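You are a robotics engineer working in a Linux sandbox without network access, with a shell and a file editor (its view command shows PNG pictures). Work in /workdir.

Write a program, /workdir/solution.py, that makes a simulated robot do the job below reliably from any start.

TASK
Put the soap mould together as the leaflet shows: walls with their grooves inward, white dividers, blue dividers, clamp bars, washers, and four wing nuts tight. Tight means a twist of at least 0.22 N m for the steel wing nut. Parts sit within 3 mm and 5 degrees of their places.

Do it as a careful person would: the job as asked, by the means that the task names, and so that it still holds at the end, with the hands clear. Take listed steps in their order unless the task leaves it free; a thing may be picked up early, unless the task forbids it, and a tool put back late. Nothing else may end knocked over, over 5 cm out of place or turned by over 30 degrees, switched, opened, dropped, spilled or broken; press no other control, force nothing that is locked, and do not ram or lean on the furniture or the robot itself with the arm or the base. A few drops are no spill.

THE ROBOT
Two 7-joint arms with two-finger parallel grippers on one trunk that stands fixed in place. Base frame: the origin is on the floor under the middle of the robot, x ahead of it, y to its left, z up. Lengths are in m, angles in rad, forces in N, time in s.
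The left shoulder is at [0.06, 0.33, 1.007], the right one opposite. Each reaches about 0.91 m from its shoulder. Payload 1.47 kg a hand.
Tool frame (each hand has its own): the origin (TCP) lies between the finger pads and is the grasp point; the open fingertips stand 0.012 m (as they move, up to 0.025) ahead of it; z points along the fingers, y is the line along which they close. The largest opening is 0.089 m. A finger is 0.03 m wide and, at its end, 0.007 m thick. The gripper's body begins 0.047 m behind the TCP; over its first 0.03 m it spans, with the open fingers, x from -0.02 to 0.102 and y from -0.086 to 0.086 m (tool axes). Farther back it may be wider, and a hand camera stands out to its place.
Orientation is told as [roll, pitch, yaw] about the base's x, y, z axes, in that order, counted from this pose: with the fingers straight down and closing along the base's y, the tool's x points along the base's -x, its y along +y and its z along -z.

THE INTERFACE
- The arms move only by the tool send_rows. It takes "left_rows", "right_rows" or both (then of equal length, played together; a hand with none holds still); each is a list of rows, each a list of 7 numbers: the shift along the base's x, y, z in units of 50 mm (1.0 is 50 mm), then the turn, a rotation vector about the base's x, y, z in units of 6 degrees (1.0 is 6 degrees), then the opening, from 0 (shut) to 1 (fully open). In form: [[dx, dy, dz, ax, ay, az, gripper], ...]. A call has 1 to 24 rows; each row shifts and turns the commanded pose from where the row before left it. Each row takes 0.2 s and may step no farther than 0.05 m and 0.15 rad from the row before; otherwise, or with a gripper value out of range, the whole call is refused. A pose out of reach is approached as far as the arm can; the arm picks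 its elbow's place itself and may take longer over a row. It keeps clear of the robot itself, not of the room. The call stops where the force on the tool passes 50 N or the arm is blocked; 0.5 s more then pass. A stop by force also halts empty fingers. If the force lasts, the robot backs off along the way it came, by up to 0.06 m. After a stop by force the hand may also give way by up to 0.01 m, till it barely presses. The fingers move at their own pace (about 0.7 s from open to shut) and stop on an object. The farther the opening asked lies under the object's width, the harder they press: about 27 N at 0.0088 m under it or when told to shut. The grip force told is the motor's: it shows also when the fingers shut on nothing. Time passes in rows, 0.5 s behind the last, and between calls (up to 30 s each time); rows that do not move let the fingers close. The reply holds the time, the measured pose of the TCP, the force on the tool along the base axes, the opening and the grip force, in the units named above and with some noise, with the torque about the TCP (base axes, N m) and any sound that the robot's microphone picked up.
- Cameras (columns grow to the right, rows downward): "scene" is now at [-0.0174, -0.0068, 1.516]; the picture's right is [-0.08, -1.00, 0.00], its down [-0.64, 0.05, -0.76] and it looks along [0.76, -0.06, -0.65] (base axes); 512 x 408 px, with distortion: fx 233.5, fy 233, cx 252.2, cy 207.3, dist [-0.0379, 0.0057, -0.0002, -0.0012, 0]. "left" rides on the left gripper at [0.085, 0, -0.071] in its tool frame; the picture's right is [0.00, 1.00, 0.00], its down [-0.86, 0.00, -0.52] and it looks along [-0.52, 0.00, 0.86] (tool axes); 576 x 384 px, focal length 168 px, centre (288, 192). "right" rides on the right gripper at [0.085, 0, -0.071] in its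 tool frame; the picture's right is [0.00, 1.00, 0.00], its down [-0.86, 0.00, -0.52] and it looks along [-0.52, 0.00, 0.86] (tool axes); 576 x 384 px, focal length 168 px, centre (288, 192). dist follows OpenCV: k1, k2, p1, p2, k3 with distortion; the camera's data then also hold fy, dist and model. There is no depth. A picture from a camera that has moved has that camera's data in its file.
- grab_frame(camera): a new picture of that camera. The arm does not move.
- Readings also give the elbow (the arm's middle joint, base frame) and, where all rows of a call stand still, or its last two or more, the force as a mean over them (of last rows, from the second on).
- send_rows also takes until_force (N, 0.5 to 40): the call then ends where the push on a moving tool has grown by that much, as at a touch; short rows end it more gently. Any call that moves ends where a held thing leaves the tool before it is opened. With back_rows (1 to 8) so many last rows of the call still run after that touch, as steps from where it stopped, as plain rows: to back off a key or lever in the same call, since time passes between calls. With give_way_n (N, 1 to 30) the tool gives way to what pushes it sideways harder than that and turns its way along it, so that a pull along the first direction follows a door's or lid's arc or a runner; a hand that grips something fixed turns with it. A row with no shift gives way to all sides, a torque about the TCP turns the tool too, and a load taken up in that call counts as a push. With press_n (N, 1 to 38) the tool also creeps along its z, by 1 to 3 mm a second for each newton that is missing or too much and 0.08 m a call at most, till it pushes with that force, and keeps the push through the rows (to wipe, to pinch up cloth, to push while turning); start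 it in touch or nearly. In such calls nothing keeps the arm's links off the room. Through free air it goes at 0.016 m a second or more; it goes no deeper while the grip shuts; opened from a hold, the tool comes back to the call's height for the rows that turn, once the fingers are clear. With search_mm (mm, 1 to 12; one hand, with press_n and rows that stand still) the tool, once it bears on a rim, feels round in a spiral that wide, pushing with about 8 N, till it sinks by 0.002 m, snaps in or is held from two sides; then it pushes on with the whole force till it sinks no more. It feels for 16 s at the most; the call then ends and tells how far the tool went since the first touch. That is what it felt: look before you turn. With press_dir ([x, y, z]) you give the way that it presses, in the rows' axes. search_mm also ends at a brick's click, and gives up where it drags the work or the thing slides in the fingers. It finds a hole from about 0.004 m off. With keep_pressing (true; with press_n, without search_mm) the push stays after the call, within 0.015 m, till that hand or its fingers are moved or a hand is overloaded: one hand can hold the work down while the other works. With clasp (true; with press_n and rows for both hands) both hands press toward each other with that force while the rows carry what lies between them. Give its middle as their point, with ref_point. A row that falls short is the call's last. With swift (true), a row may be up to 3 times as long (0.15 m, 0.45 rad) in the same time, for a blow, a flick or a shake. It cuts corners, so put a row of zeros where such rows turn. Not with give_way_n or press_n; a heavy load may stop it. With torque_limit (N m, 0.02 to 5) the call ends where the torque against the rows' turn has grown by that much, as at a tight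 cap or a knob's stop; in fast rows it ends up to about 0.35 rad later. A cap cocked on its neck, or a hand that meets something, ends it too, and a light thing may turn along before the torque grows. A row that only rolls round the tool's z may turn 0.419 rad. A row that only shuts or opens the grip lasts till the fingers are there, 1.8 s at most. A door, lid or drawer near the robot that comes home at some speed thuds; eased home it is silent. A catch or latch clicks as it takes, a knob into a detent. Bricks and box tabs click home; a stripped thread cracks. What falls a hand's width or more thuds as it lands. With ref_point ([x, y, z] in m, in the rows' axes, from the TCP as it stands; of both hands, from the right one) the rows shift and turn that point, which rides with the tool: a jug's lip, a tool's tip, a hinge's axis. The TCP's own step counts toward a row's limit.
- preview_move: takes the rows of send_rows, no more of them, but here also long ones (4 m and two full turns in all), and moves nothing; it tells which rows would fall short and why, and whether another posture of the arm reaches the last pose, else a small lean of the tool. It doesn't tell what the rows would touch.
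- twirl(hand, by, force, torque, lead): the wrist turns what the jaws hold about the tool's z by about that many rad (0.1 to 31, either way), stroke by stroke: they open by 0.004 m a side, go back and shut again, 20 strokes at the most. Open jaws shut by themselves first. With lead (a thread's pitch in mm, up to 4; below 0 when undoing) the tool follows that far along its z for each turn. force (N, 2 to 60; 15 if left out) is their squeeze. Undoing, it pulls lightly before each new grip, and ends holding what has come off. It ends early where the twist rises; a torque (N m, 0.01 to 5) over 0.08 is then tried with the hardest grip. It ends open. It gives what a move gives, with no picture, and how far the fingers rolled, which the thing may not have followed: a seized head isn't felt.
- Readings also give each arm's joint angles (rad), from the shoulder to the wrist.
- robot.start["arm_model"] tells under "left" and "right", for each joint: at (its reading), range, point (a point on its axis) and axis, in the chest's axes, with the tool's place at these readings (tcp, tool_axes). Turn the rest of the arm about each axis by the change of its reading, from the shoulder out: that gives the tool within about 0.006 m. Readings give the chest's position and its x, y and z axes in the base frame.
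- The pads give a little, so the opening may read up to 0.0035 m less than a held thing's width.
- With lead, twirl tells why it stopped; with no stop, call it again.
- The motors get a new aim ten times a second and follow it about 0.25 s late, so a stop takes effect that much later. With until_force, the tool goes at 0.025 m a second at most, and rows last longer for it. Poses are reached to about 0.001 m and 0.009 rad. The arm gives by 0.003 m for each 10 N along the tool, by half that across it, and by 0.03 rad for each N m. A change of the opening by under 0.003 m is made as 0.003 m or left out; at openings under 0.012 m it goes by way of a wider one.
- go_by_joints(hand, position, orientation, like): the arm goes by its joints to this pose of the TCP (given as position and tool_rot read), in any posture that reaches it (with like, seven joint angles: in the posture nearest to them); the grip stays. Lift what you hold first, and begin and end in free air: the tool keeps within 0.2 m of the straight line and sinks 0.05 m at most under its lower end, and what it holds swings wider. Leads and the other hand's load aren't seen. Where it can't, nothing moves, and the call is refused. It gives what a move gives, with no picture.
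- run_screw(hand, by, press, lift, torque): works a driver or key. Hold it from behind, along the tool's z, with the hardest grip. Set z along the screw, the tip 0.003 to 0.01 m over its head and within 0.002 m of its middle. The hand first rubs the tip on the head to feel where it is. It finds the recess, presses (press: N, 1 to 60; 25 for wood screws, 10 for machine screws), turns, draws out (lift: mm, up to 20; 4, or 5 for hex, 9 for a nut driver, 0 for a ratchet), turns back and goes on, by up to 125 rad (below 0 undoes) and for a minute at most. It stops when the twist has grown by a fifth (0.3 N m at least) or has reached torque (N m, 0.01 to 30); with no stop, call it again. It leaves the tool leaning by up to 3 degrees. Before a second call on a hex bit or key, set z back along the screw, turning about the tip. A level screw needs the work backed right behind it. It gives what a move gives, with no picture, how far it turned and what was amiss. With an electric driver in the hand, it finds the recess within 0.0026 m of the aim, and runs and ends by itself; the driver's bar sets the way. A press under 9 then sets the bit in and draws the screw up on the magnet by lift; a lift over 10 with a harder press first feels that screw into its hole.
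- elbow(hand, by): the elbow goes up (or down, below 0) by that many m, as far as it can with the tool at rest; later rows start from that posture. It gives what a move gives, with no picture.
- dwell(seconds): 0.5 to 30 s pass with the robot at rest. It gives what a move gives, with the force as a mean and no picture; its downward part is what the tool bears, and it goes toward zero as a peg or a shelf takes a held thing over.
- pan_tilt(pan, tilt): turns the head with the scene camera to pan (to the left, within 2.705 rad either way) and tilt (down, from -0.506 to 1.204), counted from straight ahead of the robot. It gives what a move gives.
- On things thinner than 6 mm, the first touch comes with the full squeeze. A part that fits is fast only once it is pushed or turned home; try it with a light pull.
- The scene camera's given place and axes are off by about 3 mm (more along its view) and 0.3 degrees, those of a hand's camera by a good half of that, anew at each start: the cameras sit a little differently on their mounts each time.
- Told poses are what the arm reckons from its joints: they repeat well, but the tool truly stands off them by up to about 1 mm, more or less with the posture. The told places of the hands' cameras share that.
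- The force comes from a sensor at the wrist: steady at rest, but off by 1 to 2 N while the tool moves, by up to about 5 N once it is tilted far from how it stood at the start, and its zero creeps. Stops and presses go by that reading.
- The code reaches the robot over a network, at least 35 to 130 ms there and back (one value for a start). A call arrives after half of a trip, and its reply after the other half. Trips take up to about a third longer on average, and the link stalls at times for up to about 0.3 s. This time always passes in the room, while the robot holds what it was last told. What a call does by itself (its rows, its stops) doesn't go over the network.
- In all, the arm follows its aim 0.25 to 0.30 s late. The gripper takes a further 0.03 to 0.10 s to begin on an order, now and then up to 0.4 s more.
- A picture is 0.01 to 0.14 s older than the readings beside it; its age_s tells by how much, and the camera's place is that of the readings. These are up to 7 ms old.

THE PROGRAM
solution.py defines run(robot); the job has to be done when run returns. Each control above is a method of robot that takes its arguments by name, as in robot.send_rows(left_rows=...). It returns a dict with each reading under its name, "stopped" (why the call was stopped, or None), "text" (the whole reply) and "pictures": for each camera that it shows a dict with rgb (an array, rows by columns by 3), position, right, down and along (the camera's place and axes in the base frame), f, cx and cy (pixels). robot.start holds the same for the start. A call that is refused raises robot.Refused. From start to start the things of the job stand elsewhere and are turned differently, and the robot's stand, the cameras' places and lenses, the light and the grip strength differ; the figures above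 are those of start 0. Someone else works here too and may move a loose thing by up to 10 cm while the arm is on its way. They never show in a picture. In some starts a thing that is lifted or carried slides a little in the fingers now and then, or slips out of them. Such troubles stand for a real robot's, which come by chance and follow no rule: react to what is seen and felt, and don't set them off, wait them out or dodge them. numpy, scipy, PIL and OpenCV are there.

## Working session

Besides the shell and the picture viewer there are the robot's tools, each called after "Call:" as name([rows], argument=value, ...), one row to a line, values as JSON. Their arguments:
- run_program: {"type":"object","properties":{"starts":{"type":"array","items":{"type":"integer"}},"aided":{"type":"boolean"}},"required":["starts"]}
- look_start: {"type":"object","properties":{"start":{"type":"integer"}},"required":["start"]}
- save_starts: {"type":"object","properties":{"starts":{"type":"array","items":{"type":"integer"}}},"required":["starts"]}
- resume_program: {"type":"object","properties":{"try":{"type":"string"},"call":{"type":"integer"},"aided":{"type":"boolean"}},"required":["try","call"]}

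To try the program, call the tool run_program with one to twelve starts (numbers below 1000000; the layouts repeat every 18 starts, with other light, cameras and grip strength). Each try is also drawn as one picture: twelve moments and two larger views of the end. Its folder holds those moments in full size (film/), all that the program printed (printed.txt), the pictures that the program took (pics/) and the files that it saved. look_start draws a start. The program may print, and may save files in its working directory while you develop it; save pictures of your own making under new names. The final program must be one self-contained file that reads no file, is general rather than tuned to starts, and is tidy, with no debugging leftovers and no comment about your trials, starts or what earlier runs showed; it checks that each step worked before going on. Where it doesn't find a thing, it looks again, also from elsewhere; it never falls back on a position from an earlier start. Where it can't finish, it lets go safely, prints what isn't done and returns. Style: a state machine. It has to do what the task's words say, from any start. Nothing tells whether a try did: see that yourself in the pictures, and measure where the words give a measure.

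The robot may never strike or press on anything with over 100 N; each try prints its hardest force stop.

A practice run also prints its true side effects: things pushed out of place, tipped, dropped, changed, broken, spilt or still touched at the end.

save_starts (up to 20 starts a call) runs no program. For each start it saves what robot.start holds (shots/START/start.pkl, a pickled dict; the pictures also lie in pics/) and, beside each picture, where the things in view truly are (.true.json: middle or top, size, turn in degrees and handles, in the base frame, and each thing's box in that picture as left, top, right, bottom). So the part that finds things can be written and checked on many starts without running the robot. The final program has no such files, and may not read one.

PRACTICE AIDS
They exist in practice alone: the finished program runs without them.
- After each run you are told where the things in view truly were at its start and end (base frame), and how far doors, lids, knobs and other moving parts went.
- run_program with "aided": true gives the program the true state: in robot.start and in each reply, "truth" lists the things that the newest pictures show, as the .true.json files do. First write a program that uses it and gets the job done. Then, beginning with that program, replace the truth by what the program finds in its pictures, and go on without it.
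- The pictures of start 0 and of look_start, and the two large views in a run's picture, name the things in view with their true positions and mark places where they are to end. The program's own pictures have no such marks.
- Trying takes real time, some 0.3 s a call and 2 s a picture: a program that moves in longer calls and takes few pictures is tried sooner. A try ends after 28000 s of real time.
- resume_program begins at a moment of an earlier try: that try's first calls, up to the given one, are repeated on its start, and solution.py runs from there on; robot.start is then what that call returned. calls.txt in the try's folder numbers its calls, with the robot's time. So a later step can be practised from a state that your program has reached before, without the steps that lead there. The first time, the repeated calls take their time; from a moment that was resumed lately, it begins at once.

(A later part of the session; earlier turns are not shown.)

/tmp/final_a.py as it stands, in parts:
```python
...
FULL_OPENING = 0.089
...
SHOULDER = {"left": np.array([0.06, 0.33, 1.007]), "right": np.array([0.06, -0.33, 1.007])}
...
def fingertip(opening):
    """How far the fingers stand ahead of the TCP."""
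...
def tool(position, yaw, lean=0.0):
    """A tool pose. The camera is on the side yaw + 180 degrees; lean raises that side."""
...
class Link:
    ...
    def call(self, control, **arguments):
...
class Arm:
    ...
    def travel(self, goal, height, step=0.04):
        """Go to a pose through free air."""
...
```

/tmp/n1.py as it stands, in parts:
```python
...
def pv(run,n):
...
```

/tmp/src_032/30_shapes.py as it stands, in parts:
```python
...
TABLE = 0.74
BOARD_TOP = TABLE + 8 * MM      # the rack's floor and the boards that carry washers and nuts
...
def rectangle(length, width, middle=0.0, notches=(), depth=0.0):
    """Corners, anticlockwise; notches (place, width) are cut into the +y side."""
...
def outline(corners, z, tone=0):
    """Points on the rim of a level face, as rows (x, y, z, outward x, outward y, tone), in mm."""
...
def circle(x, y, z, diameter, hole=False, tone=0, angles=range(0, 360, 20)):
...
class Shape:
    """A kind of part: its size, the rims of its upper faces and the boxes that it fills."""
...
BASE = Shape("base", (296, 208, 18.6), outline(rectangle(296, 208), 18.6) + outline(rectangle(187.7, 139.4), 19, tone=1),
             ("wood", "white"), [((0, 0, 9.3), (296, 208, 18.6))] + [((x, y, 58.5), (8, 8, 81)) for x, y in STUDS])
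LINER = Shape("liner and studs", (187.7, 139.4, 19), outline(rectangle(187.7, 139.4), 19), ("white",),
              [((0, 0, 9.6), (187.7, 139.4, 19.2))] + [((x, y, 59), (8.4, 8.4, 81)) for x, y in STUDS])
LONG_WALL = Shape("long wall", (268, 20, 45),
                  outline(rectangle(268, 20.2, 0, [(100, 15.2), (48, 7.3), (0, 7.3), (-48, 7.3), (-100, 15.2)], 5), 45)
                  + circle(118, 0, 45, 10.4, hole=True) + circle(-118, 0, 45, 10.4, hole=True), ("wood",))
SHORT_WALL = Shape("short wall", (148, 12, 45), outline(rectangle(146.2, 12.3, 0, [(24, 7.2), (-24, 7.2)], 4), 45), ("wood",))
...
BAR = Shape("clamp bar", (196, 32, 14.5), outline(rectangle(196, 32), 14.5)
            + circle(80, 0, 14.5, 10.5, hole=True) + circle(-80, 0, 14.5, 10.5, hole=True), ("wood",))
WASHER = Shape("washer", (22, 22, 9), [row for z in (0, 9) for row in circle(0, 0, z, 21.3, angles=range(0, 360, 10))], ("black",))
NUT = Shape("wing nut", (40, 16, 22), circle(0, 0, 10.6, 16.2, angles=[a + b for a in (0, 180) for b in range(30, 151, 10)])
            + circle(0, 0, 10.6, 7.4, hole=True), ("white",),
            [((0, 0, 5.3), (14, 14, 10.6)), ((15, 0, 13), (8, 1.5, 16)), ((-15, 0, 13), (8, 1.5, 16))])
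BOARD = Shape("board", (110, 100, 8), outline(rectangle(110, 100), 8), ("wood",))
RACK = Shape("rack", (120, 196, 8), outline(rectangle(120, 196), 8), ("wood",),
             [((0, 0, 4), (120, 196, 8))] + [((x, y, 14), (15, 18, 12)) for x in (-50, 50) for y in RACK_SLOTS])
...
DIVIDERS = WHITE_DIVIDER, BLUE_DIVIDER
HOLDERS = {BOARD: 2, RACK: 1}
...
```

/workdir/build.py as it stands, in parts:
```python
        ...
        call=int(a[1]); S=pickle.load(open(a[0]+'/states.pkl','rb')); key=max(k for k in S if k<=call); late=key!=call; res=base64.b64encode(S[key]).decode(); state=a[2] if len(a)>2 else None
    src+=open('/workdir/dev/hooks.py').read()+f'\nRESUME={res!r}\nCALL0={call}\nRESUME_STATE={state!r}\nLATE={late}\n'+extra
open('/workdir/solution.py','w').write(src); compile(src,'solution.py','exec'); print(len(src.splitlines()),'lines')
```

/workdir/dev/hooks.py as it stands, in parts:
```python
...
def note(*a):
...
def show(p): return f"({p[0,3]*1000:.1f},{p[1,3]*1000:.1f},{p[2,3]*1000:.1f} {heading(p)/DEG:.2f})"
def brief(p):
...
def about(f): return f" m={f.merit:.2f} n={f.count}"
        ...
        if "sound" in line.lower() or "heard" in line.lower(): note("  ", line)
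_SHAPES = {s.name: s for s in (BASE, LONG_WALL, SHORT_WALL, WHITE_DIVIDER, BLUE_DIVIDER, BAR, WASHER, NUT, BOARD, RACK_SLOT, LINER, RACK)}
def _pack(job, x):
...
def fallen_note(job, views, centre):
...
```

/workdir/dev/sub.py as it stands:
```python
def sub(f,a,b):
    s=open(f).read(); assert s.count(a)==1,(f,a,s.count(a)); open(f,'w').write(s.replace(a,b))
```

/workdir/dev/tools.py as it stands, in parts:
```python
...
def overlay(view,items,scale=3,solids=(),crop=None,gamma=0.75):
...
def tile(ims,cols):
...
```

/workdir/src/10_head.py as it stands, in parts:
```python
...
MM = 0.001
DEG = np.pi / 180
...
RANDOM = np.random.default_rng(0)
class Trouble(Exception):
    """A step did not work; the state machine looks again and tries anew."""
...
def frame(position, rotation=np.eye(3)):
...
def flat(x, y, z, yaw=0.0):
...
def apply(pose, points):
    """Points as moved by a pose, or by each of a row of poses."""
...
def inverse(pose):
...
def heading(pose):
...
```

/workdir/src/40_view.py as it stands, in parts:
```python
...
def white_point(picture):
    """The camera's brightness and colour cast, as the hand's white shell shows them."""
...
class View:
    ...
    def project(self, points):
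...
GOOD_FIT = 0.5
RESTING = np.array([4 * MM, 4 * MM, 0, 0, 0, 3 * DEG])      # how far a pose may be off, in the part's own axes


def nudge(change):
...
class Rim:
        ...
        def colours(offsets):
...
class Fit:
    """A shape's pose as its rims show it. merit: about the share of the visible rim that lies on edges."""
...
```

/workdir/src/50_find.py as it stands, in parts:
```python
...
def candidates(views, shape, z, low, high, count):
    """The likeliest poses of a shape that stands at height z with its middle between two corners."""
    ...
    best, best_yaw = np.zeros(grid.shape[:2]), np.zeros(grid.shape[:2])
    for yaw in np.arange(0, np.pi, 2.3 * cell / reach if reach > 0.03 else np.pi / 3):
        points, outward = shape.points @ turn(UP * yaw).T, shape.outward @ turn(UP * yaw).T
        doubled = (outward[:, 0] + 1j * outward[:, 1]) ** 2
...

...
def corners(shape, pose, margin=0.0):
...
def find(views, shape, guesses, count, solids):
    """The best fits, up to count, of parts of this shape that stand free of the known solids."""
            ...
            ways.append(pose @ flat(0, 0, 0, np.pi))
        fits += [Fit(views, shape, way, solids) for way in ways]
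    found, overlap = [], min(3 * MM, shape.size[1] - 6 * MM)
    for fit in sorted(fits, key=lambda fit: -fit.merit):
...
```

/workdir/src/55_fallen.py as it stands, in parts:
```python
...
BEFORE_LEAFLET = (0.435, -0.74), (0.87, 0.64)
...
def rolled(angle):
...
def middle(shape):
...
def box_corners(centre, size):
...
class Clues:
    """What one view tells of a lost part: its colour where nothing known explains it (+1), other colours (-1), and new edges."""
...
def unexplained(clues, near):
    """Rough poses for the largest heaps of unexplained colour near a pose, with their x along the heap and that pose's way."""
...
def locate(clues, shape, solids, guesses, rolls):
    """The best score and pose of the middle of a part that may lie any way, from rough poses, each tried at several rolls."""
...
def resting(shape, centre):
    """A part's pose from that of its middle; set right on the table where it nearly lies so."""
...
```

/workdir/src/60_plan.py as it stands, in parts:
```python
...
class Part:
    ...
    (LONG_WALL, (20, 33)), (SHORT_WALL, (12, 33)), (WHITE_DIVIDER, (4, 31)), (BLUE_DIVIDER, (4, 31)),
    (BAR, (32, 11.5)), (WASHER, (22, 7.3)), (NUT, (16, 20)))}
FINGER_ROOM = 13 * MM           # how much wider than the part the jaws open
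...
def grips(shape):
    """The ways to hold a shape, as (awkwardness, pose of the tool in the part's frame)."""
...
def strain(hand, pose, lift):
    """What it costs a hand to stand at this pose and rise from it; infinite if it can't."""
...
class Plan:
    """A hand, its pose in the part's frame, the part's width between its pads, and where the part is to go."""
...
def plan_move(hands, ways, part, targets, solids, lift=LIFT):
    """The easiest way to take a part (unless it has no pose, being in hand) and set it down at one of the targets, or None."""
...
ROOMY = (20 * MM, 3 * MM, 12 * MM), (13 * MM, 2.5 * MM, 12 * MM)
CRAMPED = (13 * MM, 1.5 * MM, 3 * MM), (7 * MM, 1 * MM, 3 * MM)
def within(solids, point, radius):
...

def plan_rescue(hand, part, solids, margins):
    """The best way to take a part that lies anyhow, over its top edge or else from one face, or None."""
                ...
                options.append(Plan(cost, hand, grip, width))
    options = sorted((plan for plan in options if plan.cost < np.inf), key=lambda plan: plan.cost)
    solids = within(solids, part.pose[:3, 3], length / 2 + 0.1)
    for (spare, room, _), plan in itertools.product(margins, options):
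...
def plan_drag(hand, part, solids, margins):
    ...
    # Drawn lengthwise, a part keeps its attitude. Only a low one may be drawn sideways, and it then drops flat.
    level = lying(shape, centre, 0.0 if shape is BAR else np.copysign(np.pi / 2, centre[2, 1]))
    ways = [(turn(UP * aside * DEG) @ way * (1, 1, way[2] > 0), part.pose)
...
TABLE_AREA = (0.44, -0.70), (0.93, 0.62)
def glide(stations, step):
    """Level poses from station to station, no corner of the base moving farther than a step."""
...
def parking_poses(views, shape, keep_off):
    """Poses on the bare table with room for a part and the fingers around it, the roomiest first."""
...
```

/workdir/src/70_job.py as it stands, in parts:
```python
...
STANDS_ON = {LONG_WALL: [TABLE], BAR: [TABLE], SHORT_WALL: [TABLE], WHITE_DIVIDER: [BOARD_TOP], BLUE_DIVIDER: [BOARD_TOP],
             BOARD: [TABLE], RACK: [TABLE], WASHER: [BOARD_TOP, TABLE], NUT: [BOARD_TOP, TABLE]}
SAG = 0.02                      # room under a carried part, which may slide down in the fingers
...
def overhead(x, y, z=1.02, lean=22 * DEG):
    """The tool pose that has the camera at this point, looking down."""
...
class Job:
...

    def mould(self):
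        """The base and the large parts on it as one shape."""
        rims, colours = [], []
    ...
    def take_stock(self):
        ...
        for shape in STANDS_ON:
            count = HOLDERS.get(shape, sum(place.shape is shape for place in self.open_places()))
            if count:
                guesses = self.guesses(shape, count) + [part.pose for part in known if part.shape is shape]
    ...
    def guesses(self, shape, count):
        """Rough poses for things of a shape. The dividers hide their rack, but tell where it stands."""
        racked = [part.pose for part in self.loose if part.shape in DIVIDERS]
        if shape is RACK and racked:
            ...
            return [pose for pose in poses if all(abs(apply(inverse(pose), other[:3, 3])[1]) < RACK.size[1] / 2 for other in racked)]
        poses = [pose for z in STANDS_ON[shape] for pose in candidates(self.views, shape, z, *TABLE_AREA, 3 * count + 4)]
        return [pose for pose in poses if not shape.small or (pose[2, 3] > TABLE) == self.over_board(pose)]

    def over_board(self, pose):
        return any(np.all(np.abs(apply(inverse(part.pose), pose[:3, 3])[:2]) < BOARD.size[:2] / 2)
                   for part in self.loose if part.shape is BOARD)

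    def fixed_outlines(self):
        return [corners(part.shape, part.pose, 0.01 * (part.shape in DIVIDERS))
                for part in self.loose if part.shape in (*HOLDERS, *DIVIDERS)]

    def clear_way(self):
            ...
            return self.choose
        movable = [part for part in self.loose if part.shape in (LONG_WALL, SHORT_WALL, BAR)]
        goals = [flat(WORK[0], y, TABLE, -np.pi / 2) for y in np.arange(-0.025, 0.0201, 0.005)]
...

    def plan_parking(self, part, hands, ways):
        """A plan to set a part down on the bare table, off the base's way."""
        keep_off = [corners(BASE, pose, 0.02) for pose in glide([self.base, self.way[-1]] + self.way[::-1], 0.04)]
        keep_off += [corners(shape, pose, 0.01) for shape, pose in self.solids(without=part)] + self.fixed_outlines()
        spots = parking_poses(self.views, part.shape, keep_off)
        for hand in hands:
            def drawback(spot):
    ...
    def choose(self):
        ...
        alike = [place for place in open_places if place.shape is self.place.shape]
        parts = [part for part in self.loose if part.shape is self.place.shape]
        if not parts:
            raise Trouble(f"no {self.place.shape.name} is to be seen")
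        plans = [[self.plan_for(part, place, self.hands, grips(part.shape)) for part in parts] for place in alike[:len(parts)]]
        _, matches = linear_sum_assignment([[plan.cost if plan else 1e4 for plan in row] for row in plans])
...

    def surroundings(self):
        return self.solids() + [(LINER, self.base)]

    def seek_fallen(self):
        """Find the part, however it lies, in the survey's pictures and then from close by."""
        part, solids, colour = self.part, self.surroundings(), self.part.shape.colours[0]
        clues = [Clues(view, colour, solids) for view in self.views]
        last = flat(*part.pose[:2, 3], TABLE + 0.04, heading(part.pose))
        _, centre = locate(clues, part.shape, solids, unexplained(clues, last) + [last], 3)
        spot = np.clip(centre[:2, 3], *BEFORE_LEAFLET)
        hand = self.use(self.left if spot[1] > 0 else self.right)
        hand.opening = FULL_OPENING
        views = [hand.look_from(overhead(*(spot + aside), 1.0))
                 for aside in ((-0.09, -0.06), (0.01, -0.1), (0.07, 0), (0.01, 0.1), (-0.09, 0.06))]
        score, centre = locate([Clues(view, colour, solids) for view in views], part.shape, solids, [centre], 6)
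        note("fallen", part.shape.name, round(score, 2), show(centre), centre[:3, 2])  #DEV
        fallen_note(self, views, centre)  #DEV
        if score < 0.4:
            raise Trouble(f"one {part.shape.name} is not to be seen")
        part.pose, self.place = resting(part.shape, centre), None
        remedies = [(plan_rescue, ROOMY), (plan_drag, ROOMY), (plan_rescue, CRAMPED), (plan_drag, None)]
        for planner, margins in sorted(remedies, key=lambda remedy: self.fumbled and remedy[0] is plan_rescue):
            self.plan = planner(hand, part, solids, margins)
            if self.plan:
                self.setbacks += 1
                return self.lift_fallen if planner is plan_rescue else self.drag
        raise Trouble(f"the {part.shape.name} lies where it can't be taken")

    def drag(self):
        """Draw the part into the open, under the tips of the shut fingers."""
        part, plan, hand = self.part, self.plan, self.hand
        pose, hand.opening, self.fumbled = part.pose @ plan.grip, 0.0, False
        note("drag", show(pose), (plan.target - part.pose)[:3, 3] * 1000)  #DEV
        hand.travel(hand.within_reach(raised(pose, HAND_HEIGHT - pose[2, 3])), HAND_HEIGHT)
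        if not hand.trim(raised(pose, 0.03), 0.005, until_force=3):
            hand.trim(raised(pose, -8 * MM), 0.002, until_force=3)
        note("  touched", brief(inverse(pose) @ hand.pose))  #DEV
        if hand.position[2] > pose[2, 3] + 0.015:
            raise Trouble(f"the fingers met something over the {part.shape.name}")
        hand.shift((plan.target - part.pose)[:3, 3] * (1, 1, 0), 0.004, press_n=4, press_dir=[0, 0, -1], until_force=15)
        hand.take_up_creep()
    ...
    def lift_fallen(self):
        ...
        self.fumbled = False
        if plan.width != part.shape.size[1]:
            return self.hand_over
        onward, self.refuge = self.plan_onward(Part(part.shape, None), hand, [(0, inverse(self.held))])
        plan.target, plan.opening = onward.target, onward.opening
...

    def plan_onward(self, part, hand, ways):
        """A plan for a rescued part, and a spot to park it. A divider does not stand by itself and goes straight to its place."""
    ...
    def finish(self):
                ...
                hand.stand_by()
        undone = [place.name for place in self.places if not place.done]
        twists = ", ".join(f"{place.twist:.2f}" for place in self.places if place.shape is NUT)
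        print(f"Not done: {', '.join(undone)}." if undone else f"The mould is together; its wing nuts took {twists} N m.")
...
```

```bash
cd /workdir && rm -rf /tmp/src_034 && cp -r src /tmp/src_034 && python - <<'E'
exec(open('dev/sub.py').read())
# shapes
sub('src/30_shapes.py','''BOARD = Shape("board", (110, 100, 8), outline(rectangle(110, 100), 8), ("wood",))
''','''WING = np.array([(7.5, -8.6), (12.5, -7.8), (17.3, -3.4), (20, 3.2), (18.6, 7.4), (14.3, 8.3), (9.5, 4.8), (7.5, 1.2)])
TIPPED_NUT = Shape("tipped wing nut", (40, 22, 19),     # on its side, with the wings toward +y and sloping down
                   [(x, y, 8.5 - 0.47 * y, *rest) for wing in (WING, WING[::-1] * (-1, 1)) for x, y, _, *rest in outline(wing, 0) if abs(x) > 8.5],
                   ("white",), [((0, -4.5, 9.5), (14, 14, 19)), ((0, 0, 2), (40, 17, 4))])
BOARD = Shape("board", (110, 100, 8), outline(rectangle(110, 100), 8), ("wood",))
PEGS = Shape("pegs", (64, 66, 19), outline(rectangle(64, 66), 19), ("wood",), [((x, y, 13), (6, 6, 12)) for x, y in rectangle(58, 60)])
''')
# finding
sub('src/50_find.py','''    for yaw in np.arange(0, np.pi, 2.3 * cell / reach if reach > 0.03 else np.pi / 3):
''','''    for yaw in np.arange(0, 2 * np.pi if shape is TIPPED_NUT else np.pi, np.pi / 3 if shape in (WASHER, NUT) else 2.3 * cell / reach):
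''')
sub('src/50_find.py','''        fits += [Fit(views, shape, way, solids) for way in ways]
''','''        fits += [Fit(views, shape, way, solids, ASKEW if shape is TIPPED_NUT else RESTING) for way in ways]
''')
sub('src/40_view.py','''      # how far a pose may be off, in the part's own axes
''','''      # how far a pose may be off, in the part's own axes
ASKEW = np.array([4 * MM, 4 * MM, 3 * MM, 10 * DEG, 10 * DEG, 10 * DEG])
''')
# planning
s=open('src/60_plan.py').read()
a=s.index('def plan_rescue('); b=s.index('    options = sorted((plan for plan in options if plan.cost < np.inf), key=lambda plan: plan.cost)\n    solids = within')
s=s[:a]+'''def rescue_grips(shape, end_room):
    """The ways to hold a fallen part, as (awkwardness, pose of the tool in the part's frame, width).

    A nut is taken by its wing tips, best leaning back from them; any other part over its top edge or from one face.
    """
    length, thickness, height = shape.size
    if shape is TIPPED_NUT:
        ways = [(abs(y + 6), y, -90, -20) for y in (-4, -6, -8)] + [(200 + abs(y - 2), y, yaw, 0) for y in range(-7, 12, 3) for yaw in (90, -90)]
        return [(cost, tool((0, y * MM, (1.5 + 15 * abs(np.sin(lean * DEG))) * MM), yaw * DEG, lean * DEG) @ frame((0, 0, -fingertip(length))), length)
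                for cost, y, yaw, lean in ways]
    ways = []
    for roll, width, reach in ((0, thickness, height), (np.pi / 2, height, thickness), (-np.pi / 2, height, thickness)):
        offsets = [offset for offset in np.arange(-0.13, 0.131, 0.01)
                   if abs(offset) < length / 2 - end_room and (not roll or abs(offset) > 0.025)]
        depths = np.unique(np.minimum(reach - 0.5 * MM, (0.006, 0.010, 0.016, 0.026)))
        for offset, depth, lean, yaw in itertools.product(offsets, depths, np.array([0, 15, 30]) * DEG, (0, np.pi)):
            if depth > 35 * MM * np.sin(lean):
                grip = middle(shape) @ rolled(roll) @ tool((offset, 0, reach / 2 - depth + 15 * MM * np.sin(lean)), yaw, lean)
                cost = 0.5 * lean / DEG + 2 * (depths[-1] - depth) / MM + 0.4 * abs(offset) / MM + 20 * bool(roll)
                ways.append((cost, grip @ frame((0, 0, -fingertip(width))), width))
    return ways


def plan_rescue(hand, part, solids, margins):
    """The best way to take a part that lies anyhow, or None."""
    options = []
    for cost, grip, width in rescue_grips(part.shape, margins[0][2]):
        pose = part.pose @ grip
        slant = np.arccos(min(1.0, -pose[2, 2])) / DEG
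        if slant < 55:
            options.append(Plan(cost + slant + 3 * strain(hand, pose, 0.03) + RANDOM.uniform(0, 10), hand, grip, width))
'''+s[b:]
s=s.replace("solids = within(solids, part.pose[:3, 3], length / 2 + 0.1)","solids = within(solids, part.pose[:3, 3], part.shape.size[0] / 2 + 0.12)")
s=s.replace("0.0 if shape is BAR else np.copysign","0.0 if shape in (BAR, TIPPED_NUT) else np.copysign")
s=s.replace("(NUT, (16, 20)))}","(NUT, (16, 20)), (TIPPED_NUT, (40, 19)))}")
open('src/60_plan.py','w').write(s)
# job
sub('src/70_job.py',"WASHER: [BOARD_TOP, TABLE], NUT: [BOARD_TOP, TABLE]}","**dict.fromkeys((WASHER, NUT, TIPPED_NUT), [BOARD_TOP, TABLE])}")
sub('src/70_job.py','''            count = HOLDERS.get(shape, sum(place.shape is shape for place in self.open_places()))
''','''            count = HOLDERS.get(shape) or self.lacking(NUT if shape is TIPPED_NUT else shape)
''')
sub('src/70_job.py','''    def mould(self):
''','''    def lacking(self, shape):
        """How many parts of a shape are still needed and not yet found."""
        return sum(place.shape is shape for place in self.open_places()) - len(self.found(shape))

    def found(self, *shapes):
        return [part for part in self.loose if part.shape in shapes]

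    def mould(self):
''')
sub('src/70_job.py',"racked = [part.pose for part in self.loose if part.shape in DIVIDERS]","racked = [part.pose for part in self.found(*DIVIDERS)]")
sub('src/70_job.py','''== self.over_board(pose)]

    def over_board(self, pose):
        return any(np.all(np.abs(apply(inverse(part.pose), pose[:3, 3])[:2]) < BOARD.size[:2] / 2)
                   for part in self.loose if part.shape is BOARD)

    def fixed_outlines(self):
        return [corners(part.shape, part.pose, 0.01 * (part.shape in DIVIDERS))
                for part in self.loose if part.shape in (*HOLDERS, *DIVIDERS)]
''','''== self.over_holder(pose)]

    def over_holder(self, pose):
        return any(np.all(np.abs(apply(inverse(part.pose), pose[:3, 3])[:2]) < part.shape.size[:2] / 2) for part in self.found(*HOLDERS))

    def fixed_outlines(self):
        return [corners(part.shape, part.pose, 0.01 * (part.shape in DIVIDERS)) for part in self.found(*HOLDERS, *DIVIDERS)]
''')
sub('src/70_job.py',"movable = [part for part in self.loose if part.shape in (LONG_WALL, SHORT_WALL, BAR)]","movable = self.found(LONG_WALL, SHORT_WALL, BAR)")
sub('src/70_job.py','''    def plan_parking(self, part, hands, ways):
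        """A plan to set a part down on the bare table, off the base's way."""
        keep_off = [corners(BASE, pose, 0.02) for pose in glide([self.base, self.way[-1]] + self.way[::-1], 0.04)]
        keep_off += [corners(shape, pose, 0.01) for shape, pose in self.solids(without=part)] + self.fixed_outlines()
        spots = parking_poses(self.views, part.shape, keep_off)
''','''    def free_spots(self, part):
        """Poses for a part on the bare table, off the base's way, each with the room around it."""
        keep_off = [corners(BASE, pose, 0.02) for pose in glide([self.base, self.way[-1]] + self.way[::-1], 0.04)]
        keep_off += [corners(shape, pose, 0.01) for shape, pose in self.solids(without=part)] + self.fixed_outlines()
        return parking_poses(self.views, part.shape, keep_off)

    def plan_parking(self, part, hands, ways):
        """A plan to set a part down in a free spot."""
        spots = self.free_spots(part)
''')
sub('src/70_job.py','''        parts = [part for part in self.loose if part.shape is self.place.shape]
        if not parts:
            raise Trouble(f"no {self.place.shape.name} is to be seen")
''','''        parts, tipped = self.found(self.place.shape), self.found(TIPPED_NUT) if self.place.shape is NUT else []
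        if tipped and not any(self.plan_for(part, self.place, self.hands, grips(NUT)) for part in parts):
            self.part = tipped[0]
            return self.seek_tipped
        if not parts:
            raise Trouble(f"no {self.place.shape.name} is to be seen")
''')
s=open('src/70_job.py').read()
a=s.index('    def surroundings('); b=s.index('    def drag(self)')
s=s[:a]+'''    def surroundings(self):
        return self.solids() + [(LINER, self.base)] + [(PEGS, board.pose) for board in self.found(BOARD)]

    def look_around(self, pose):
        """Close views from all sides, by the nearer hand."""
        spot = np.clip(pose[:2, 3], *BEFORE_LEAFLET)
        hand = self.use(self.left if spot[1] > 0 else self.right)
        hand.opening = FULL_OPENING
        return [hand.look_from(overhead(*(spot + aside), 1.0))
                for aside in ((-0.09, -0.06), (0.01, -0.1), (0.07, 0), (0.01, 0.1), (-0.09, 0.06))]

    def seek_fallen(self):
        """Find the part, however it lies, in the survey's pictures and then from close by."""
        part, solids, colour = self.part, self.surroundings(), self.part.shape.colours[0]
        clues = [Clues(view, colour, solids) for view in self.views]
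        last = flat(*part.pose[:2, 3], TABLE + 0.04, heading(part.pose))
        _, centre = locate(clues, part.shape, solids, unexplained(clues, last) + [last], 3)
        views = self.look_around(centre)
        score, centre = locate([Clues(view, colour, solids) for view in views], part.shape, solids, [centre], 6)
        note("fallen", part.shape.name, round(score, 2), show(centre), centre[:3, 2])  #DEV
        fallen_note(self, views, centre)  #DEV
        if score < 0.4:
            raise Trouble(f"one {part.shape.name} is not to be seen")
        part.pose = resting(part.shape, centre)
        return self.choose_remedy

    def seek_tipped(self):
        """See from close by how a tipped nut lies."""
        part = self.part
        self.loose.remove(part)
        fit = Fit(self.look_around(part.pose), part.shape, part.pose, self.solids(), ASKEW)
        note("tipped", show(fit.pose), brief(inverse(flat(*fit.pose[:3, 3], heading(fit.pose))) @ fit.pose), about(fit))  #DEV
        fallen_note(self, None, fit.pose)  #DEV
        if not fit.good:
            raise Trouble(f"the {part.shape.name} is not where it was")
        part.pose = flat(*fit.pose[:2, 3], BOARD_TOP if self.over_holder(fit.pose) else TABLE, heading(fit.pose))
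        return self.choose_remedy

    def choose_remedy(self):
        """Take the part where there is room for that, or else drag it first; after a failed grasp, rather drag it."""
        remedies, self.place = [(plan_rescue, ROOMY), (plan_drag, ROOMY), (plan_rescue, CRAMPED), (plan_drag, None)], None
        for planner, margins in sorted(remedies, key=lambda remedy: self.fumbled and remedy[0] is plan_rescue):
            self.plan = planner(self.hand, self.part, self.surroundings(), margins)
            if self.plan:
                self.setbacks += 1
                return self.lift_fallen if planner is plan_rescue else self.drag
        raise Trouble(f"the {self.part.shape.name} lies where it can't be taken")

'''+s[b:]
open('src/70_job.py','w').write(s)
sub('src/70_job.py','''        if plan.width != part.shape.size[1]:
            return self.hand_over
''','''        if plan.width != part.shape.size[1]:
            return self.stand_up if part.shape is TIPPED_NUT else self.hand_over
''')
sub('src/70_job.py','''    def plan_onward(self''','''    def stand_up(self):
        """Swing the nut up and let it settle on its foot. If it isn't held for that, lay it where it is easily taken anew."""
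        hand, grip = self.hand, inverse(self.held)
        swing = grip[1, 2] < -0.2
        attitude = flat(0, 0, 0.01, -np.pi / 2) @ rolled(np.pi / 2) if swing else np.eye(4)
        spots = [(pose[:3, 3] - SHOULDER[hand.side], min(room, 0.09)) for room, pose in self.free_spots(self.part) if heading(pose) == 0]
        for span, _ in sorted(spots, key=lambda spot: abs(np.hypot(*spot[0][:2]) - 0.58) - 3 * spot[1])[:30]:
            target = flat(*(SHOULDER[hand.side] + span), np.arctan2(span[1], span[0])) @ attitude
            if plan_move([hand], [(0, grip)], Part(TIPPED_NUT, None), [target], self.solids()):
                note("stand up", swing, show(target))  #DEV
                self.set_down(target)
                return self.recover
        raise Trouble("there is no room to stand the wing nut up")

    def plan_onward(self''')
sub('src/70_job.py','''        undone = [place.name for place in self.places if not place.done]
''','''        undone = [place.name for place in self.places if place.seat is None or (place.shape is NUT and not place.tightenings)]
''')
sub('dev/hooks.py',"RACK_SLOT, LINER, RACK)","RACK_SLOT, LINER, RACK, TIPPED_NUT, PEGS)")
sub('/tmp/l2.py',"LINER,RACK)","LINER,RACK,TIPPED_NUT,PEGS)")
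E
cat > /tmp/n5.py <<'E'
exec(open('/tmp/n1.py').read().split("if __name__")[0])
import time
for ns in ([835,836,838,839,841,842,844,845,848,850,853,855],[864,865,867,868,870,871,873,874,877,879,882,884]):
    V=[pv(run,n) for n in ns]
    for v in V: v.white=np.float32(white_point({'rgb':cv2.imread(run+f'/pics/007_left.png' if v.side=='left' else run+'/pics/008_right.png')[...,::-1]}))
    for z in (BOARD_TOP,TABLE):
        t=time.time(); G=candidates(V,TIPPED_NUT,z,*TABLE_AREA,7); print(z,round(time.time()-t,1))
        for g in G:
            f=Fit(V,TIPPED_NUT,g,[],ASKEW); print('  ',show(g),show(f.pose),about(f))
    B=find(V,BOARD,candidates(V,BOARD,TABLE,*TABLE_AREA,10),2,[]); print([show(b.pose) for b in B])
    f=find(V,TIPPED_NUT,candidates(V,TIPPED_NUT,BOARD_TOP,*TABLE_AREA,7),1,[])[0]
b=min(B,key=lambda b:b.pose[1,3])
ims=[]
for v in V:
    u=np.int32(v.project(f.pose[None,:3,3])[0])
    if v.side=='right' and 50<u[0]<520 and 50<u[1]<330:
        im=overlay(v,[(TIPPED_NUT,f.pose)],5)
        for box in PEGS.boxes:
            for uv in v.project(apply(b.pose,box_corners(*box))): cv2.circle(im,tuple(np.int32(np.round(((uv+0.5)*5-0.5)*8))),8,(255,255,0),-1,cv2.LINE_AA,3)
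        ims.append(im[(u[1]-45)*5:(u[1]+45)*5,(u[0]-45)*5:(u[0]+45)*5])
cv2.imwrite('/tmp/a.png',tile(ims,3))
E
OMP_NUM_THREADS=1 python /tmp/n5.py
```

```text
0.748 2.4
   (891.2,213.2,748.0 yaw -143.50 tilt 0.00) (890.6,213.2,747.8 yaw -148.03 tilt 3.63)  m=0.25 n=132
   (552.2,-259.3,748.0 yaw -126.18 tilt 0.00) (553.0,-259.5,749.1 yaw -127.36 tilt 4.73)  m=0.60 n=217
   (889.7,-82.3,748.0 yaw -30.92 tilt 0.00) (888.9,-79.4,747.5 yaw -35.81 tilt 2.95)  m=0.48 n=166
   (886.7,121.7,748.0 yaw -117.52 tilt 0.00) (889.0,121.8,748.0 yaw -112.08 tilt 2.69)  m=0.40 n=142
   (885.2,-184.3,748.0 yaw -39.58 tilt 0.00) (884.4,-185.9,748.8 yaw -29.33 tilt 1.13)  m=0.24 n=146
   (885.2,-127.3,748.0 yaw -48.24 tilt 0.00) (885.3,-122.2,748.7 yaw -52.65 tilt 2.68)  m=0.32 n=151
   (889.7,-92.8,748.0 yaw -152.16 tilt 0.00) (889.4,-94.6,747.0 yaw -145.43 tilt 3.88)  m=0.43 n=169
0.74 2.4
   (895.7,210.2,740.0 yaw -143.50 tilt 0.00) (893.6,212.1,739.4 yaw -144.18 tilt 4.27)  m=0.28 n=128
   (886.7,-184.3,740.0 yaw -48.24 tilt 0.00) (886.1,-182.8,739.3 yaw -47.20 tilt 1.99)  m=0.28 n=151
   (916.7,-71.8,740.0 yaw 0.00 tilt 0.00) (916.7,-72.5,740.9 yaw 2.34 tilt 2.93)  m=0.26 n=140
   (885.2,-193.3,740.0 yaw -56.90 tilt 0.00) (882.5,-193.5,739.5 yaw -63.33 tilt 2.30)  m=0.23 n=141
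   (888.2,-128.8,740.0 yaw -48.24 tilt 0.00) (888.7,-125.7,740.1 yaw -44.14 tilt 0.58)  m=0.34 n=163
   (889.7,-46.3,740.0 yaw -126.18 tilt 0.00) (889.3,-47.2,739.8 yaw -132.36 tilt 2.75)  m=0.33 n=161
   (895.7,130.7,740.0 yaw -117.52 tilt 0.00) (896.4,127.7,740.6 yaw -117.94 tilt 4.56)  m=0.32 n=148
['(570.7,306.7,740.0 yaw 90.11 tilt 0.00)', '(553.9,-279.3,740.0 yaw 86.04 tilt 0.00)']
0.748 2.5
   (892.7,214.7,748.0 yaw -152.16 tilt 0.00) (890.2,214.9,748.3 yaw -149.41 tilt 1.73)  m=0.30 n=133
   (552.2,-259.3,748.0 yaw -126.18 tilt 0.00) (553.3,-259.0,749.9 yaw -126.46 tilt 2.52)  m=0.71 n=205
   (886.7,-187.3,748.0 yaw -30.92 tilt 0.00) (884.4,-187.9,747.5 yaw -34.00 tilt 4.00)  m=0.22 n=134
   (889.7,-83.8,748.0 yaw -30.92 tilt 0.00) (890.7,-79.3,748.1 yaw -27.83 tilt 2.34)  m=0.37 n=172
   (885.2,-128.8,748.0 yaw -48.24 tilt 0.00) (886.4,-126.8,747.8 yaw -42.55 tilt 4.22)  m=0.28 n=167
   (883.7,-173.8,748.0 yaw -48.24 tilt 0.00) (883.2,-174.6,747.6 yaw -49.28 tilt 2.33)  m=0.35 n=133
   (889.7,-44.8,748.0 yaw -143.50 tilt 0.00) (888.1,-49.1,747.2 yaw -136.89 tilt 2.69)  m=0.35 n=166
0.74 2.5
   (886.7,-184.3,740.0 yaw -48.24 tilt 0.00) (887.0,-187.2,739.5 yaw -42.56 tilt 2.35)  m=0.26 n=133
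   (894.2,210.2,740.0 yaw -143.50 tilt 0.00) (891.6,211.5,741.3 yaw -142.44 tilt 2.23)  m=0.26 n=139
   (886.7,-128.8,740.0 yaw -56.90 tilt 0.00) (887.1,-124.0,740.4 yaw -63.94 tilt 0.73)  m=0.34 n=148
   (918.2,-98.8,740.0 yaw -160.82 tilt 0.00) (919.3,-99.6,738.9 yaw -162.16 tilt 1.12)  m=0.30 n=161
   (889.7,-167.8,740.0 yaw -143.50 tilt 0.00) (889.5,-165.1,739.2 yaw -149.21 tilt 4.54)  m=0.33 n=155
   (892.7,-28.3,740.0 yaw -48.24 tilt 0.00) (889.6,-27.0,741.0 yaw -54.45 tilt 1.96)  m=0.26 n=154
   (889.7,115.7,740.0 yaw -117.52 tilt 0.00) (892.3,114.6,740.0 yaw -116.38 tilt 0.68)  m=0.39 n=149
['(570.5,306.6,740.0 yaw 90.14 tilt 0.00)', '(553.6,-279.4,740.0 yaw 85.88 tilt 0.00)']
```

View /tmp/a.png

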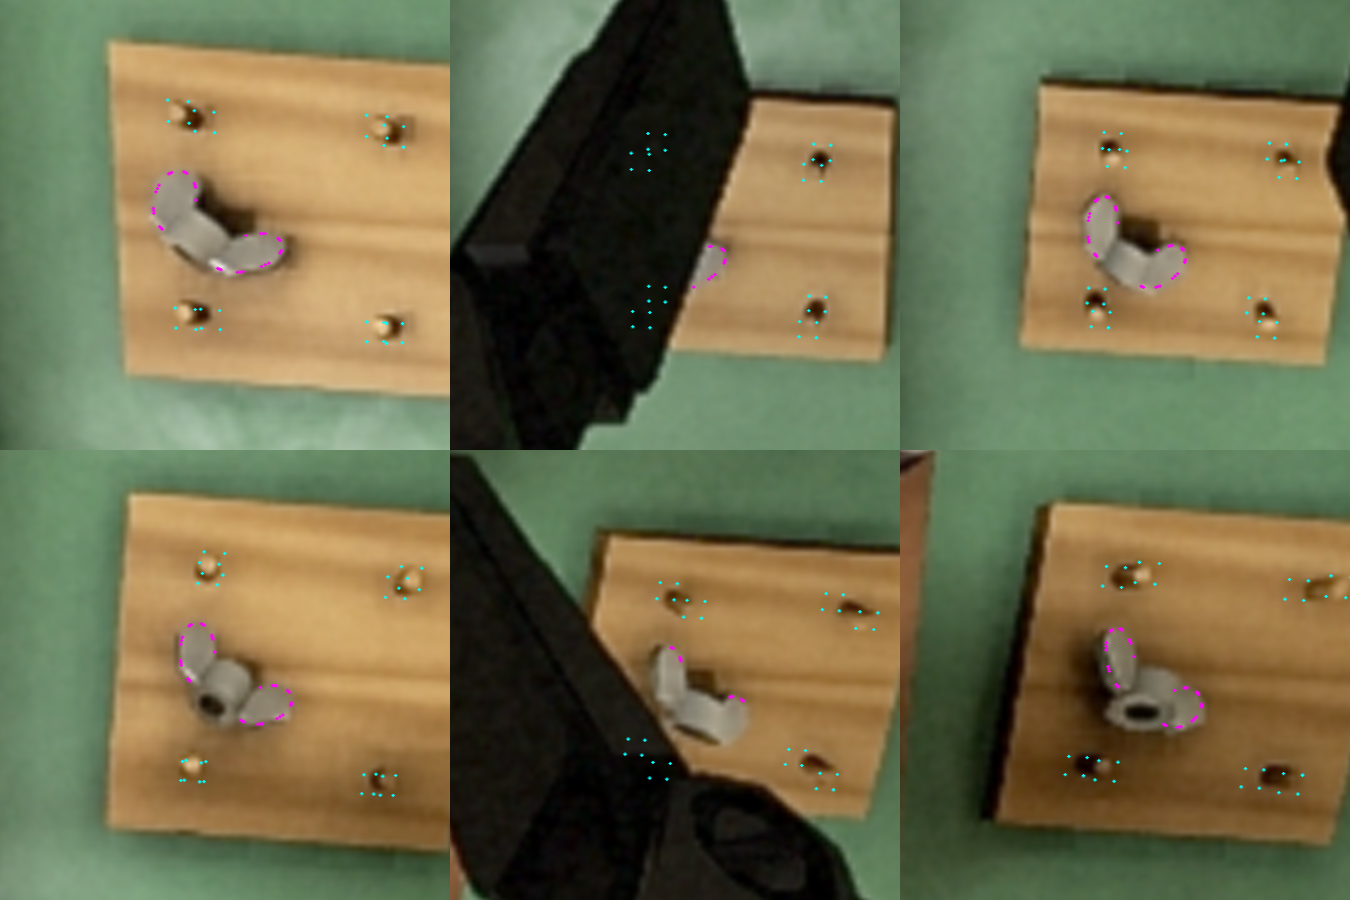

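```bash
cd /workdir && python - <<'E'
exec(open('dev/sub.py').read())
sub('src/70_job.py','''        poses = [pose for z in STANDS_ON[shape] for pose in candidates(self.views, shape, z, *TABLE_AREA, 3 * count + 4)]
''','''        area = BEFORE_LEAFLET if shape.small else TABLE_AREA
        poses = [pose for z in STANDS_ON[shape] for pose in candidates(self.views, shape, z, *area, 3 * count + 4)]
''')
E
cat > dev/dropnut.py <<'E'
# dev only: with the base at the front, takes nuts and lets them go early in the carry; stands tipped ones up
_drops = [0]
_R = np.random.default_rng(5)
def _choose(self):
    tipped = self.found(TIPPED_NUT)
    if tipped:
        self.part = tipped[0]
        return self.seek_tipped
    note("NUTS", len(self.found(NUT)), [show(p.pose) for p in self.found(NUT)])
    print("upright nuts:", len(self.found(NUT)))
    if _drops[0] >= DROPS: raise SystemExit
    self.setbacks = 0
    self.place = self.places[-4 + int(_R.integers(4))]
    for part in sorted(self.found(NUT), key=lambda p: p.pose[2, 3] > TABLE):
        self.part, self.plan = part, self.plan_for(part, self.place, self.hands, grips(NUT))
        if self.plan: return self.pick
    raise SystemExit
_choose.__name__ = "choose"
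Job.choose = _choose
def _drop_insert(self):
    _drops[0] += 1
    hand = self.hand
    board = min(self.found(BOARD), key=lambda b: b.pose[1, 3])
    spot = apply(board.pose, (*_R.uniform(-0.05, 0.05, 2), 0.11))
    hand.travel(tool(spot, np.pi + _R.uniform(-1.5, 1.5), _R.uniform(0.2, 0.5)), 0.88)
    rows = hand.rows([frame((0, 0, 0.01 * k)) @ hand.aim for k in (1, 2, 3)])
    for row in rows: row[6] = 0.4
    note("DROP", show(hand.aim))
    self.link.call("send_rows", **{hand.side + "_rows": rows})
    hand.aim, hand.opening = hand.pose, 0.4 * FULL_OPENING
    raise Trouble("dropped on purpose")
_insert = Job.insert
def _either(self): return _drop_insert(self) if self.part.shape is NUT else _insert(self)
_either.__name__ = "insert"
Job.insert = _either
DROPS = 4
def run(robot):
    global _R
    _R = np.random.default_rng(int(abs(robot.start["left_position"][0] * 1e4 + robot.start["right_position"][1] * 1e6)))
    try: Job(robot).run()
    except SystemExit: print("test over")
E
python build.py dev dev/dropnut.py
```

```text
2038 lines
```

Call:
run_program(starts=[66,68], aided=true)

```text
start 66: the program ran to its end; ended at 1261 s after 579 calls; force stops 3, the hardest at 62 N; side effects: none; picture: runs/035_start66/film.png
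truly, at the start (base frame, m): mould base middle [0.735, -0.038, 0.789], turned -90.0 degrees; long mould wall middle [0.666, 0.164, 0.762], turned 176.0 degrees; short mould wall middle [0.78, 0.278, 0.762], turned 170.0 degrees; clamp bar middle [0.499, -0.057, 0.747], turned -106.0 degrees; long mould wall middle [0.645, 0.225, 0.762], turned 179.0 degrees; short mould wall middle [0.78, 0.35, 0.762], turned -158.0 degrees; clamp bar middle [0.587, -0.018, 0.747], turned -92.0 degrees; long white divider middle [0.776, -0.267, 0.775], turned -15.0 degrees; long white divider middle [0.765, -0.306, 0.775], turned -15.0 degrees; short blue divider middle [0.755, -0.344, 0.775], turned -15.0 degrees; short blue divider middle [0.744, -0.383, 0.775], turned -15.0 degrees; short blue divider middle [0.734, -0.421, 0.775], turned -15.0 degrees; thick washer middle [0.542, 0.338, 0.752], turned -90.0 degrees; thick washer middle [0.6, 0.338, 0.752], turned -90.0 degrees; thick washer middle [0.543, 0.278, 0.752], turned -90.0 degrees; thick washer middle [0.601, 0.278, 0.752], turned -90.0 degrees
truly, at the end (base frame, m): mould base middle [0.529, -0.016, 0.789], turned -90.0 degrees; long mould wall middle [0.666, 0.164, 0.762], turned 176.0 degrees; short mould wall middle [0.78, 0.278, 0.762], turned 170.0 degrees; clamp bar middle [0.581, -0.509, 0.747], turned 90.0 degrees; long mould wall middle [0.645, 0.225, 0.762], turned 179.0 degrees; short mould wall middle [0.78, 0.35, 0.762], turned -158.0 degrees; clamp bar middle [0.501, -0.51, 0.747], turned 90.0 degrees; long white divider middle [0.776, -0.267, 0.775], turned -15.0 degrees; long white divider middle [0.765, -0.306, 0.775], turned -15.0 degrees; short blue divider middle [0.755, -0.344, 0.775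], turned -15.0 degrees; short blue divider middle [0.744, -0.383, 0.775], turned -15.0 degrees; short blue divider middle [0.734, -0.421, 0.775], turned -15.0 degrees; thick washer middle [0.542, 0.338, 0.752], turned -90.0 degrees; thick washer middle [0.6, 0.338, 0.752], turned -90.0 degrees; thick washer middle [0.543, 0.278, 0.752], turned -90.0 degrees; thick washer middle [0.601, 0.278, 0.752], turned -90.0 degrees
upright nuts: 4
Setback: dropped on purpose.
upright nuts: 3
Setback: dropped on purpose.
upright nuts: 3
Setback: dropped on purpose.
upright nuts: 3
Setback: the wing nut is not where it was.
Setback: the right arm stopped on its way: stopped in row 3 (right hand): the force on the tool passed its limit at 62 N (the readings are from after the stop); the commanded pose is now the measured one.
upright nuts: 3
Setback: the wing nut is not where it was.
Setback: the right arm stopped on its way: stopped in row 3 (right hand): the force on the tool passed its limit at 50 N (the readings are from after the stop); the commanded pose is now the measured one.
upright nuts: 3
Setback: the wing nut is not where it was.
upright nuts: 3
Setback: the wing nut is not where it was.
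upright nuts: 3
Setback: the wing nut is not where it was.
upright nuts: 4
Setback: dropped on purpose.
Setback: the right arm stopped on its way: stopped in row 3 (right hand): the force on the tool passed its limit at 58 N (the readings are from after the stop); the commanded pose is now the measured one.
upright nuts: 4
test over

start 68: the program ran to its end; ended at 887 s after 421 calls; force stops 0; side effects: none; picture: runs/035_start68/film.png
truly, at the start (base frame, m): mould base middle [0.746, -0.031, 0.789], turned -88.0 degrees; long mould wall middle [0.689, 0.165, 0.762], turned 176.0 degrees; short mould wall middle [0.725, 0.275, 0.762], turned -174.0 degrees; clamp bar middle [0.498, -0.099, 0.747], turned -106.0 degrees; long mould wall middle [0.719, 0.22, 0.762], turned -179.0 degrees; short mould wall middle [0.854, 0.347, 0.762], turned -158.0 degrees; clamp bar middle [0.596, -0.051, 0.747], turned -88.0 degrees; long white divider middle [0.746, -0.238, 0.775], turned 3.0 degrees; long white divider middle [0.748, -0.278, 0.775], turned 3.0 degrees; short blue divider middle [0.749, -0.318, 0.775], turned 3.0 degrees; short blue divider middle [0.751, -0.358, 0.775], turned 3.0 degrees; short blue divider middle [0.753, -0.398, 0.775], turned 3.0 degrees; thick washer middle [0.528, 0.362, 0.752], turned -66.0 degrees; thick washer middle [0.581, 0.385, 0.752], turned -66.0 degrees; thick washer middle [0.553, 0.307, 0.752], turned -66.0 degrees; thick washer middle [0.606, 0.331, 0.752], turned -66.0 degrees
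truly, at the end (base frame, m): mould base middle [0.528, -0.01, 0.789], turned -89.0 degrees; long mould wall middle [0.689, 0.165, 0.762], turned 176.0 degrees; short mould wall middle [0.725, 0.275, 0.762], turned -174.0 degrees; clamp bar middle [0.502, -0.552, 0.747], turned 90.0 degrees; long mould wall middle [0.719, 0.22, 0.762], turned -179.0 degrees; short mould wall middle [0.854, 0.347, 0.762], turned -158.0 degrees; clamp bar middle [0.582, -0.55, 0.747], turned 90.0 degrees; long white divider middle [0.746, -0.238, 0.775], turned 3.0 degrees; long white divider middle [0.748, -0.278, 0.775], turned 3.0 degrees; short blue divider middle [0.749, -0.318, 0.775], turned 3.0 degrees; short blue divider middle [0.751, -0.358, 0.775], turned 3.0 degrees; short blue divider middle [0.753, -0.398, 0.775], turned 3.0 degrees; thick washer middle [0.528, 0.362, 0.752], turned -66.0 degrees; thick washer middle [0.581, 0.385, 0.752], turned -66.0 degrees; thick washer middle [0.553, 0.307, 0.752], turned -66.0 degrees; thick washer middle [0.606, 0.331, 0.752], turned -66.0 degrees
Setback: the clamp bar is not where it was.
upright nuts: 4
Setback: dropped on purpose.
upright nuts: 4
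Setback: dropped on purpose.
upright nuts: 3
Setback: dropped on purpose.
upright nuts: 2
Setback: dropped on purpose.
Setback: the fingers did not get the tipped wing nut.
upright nuts: 1
test over
```

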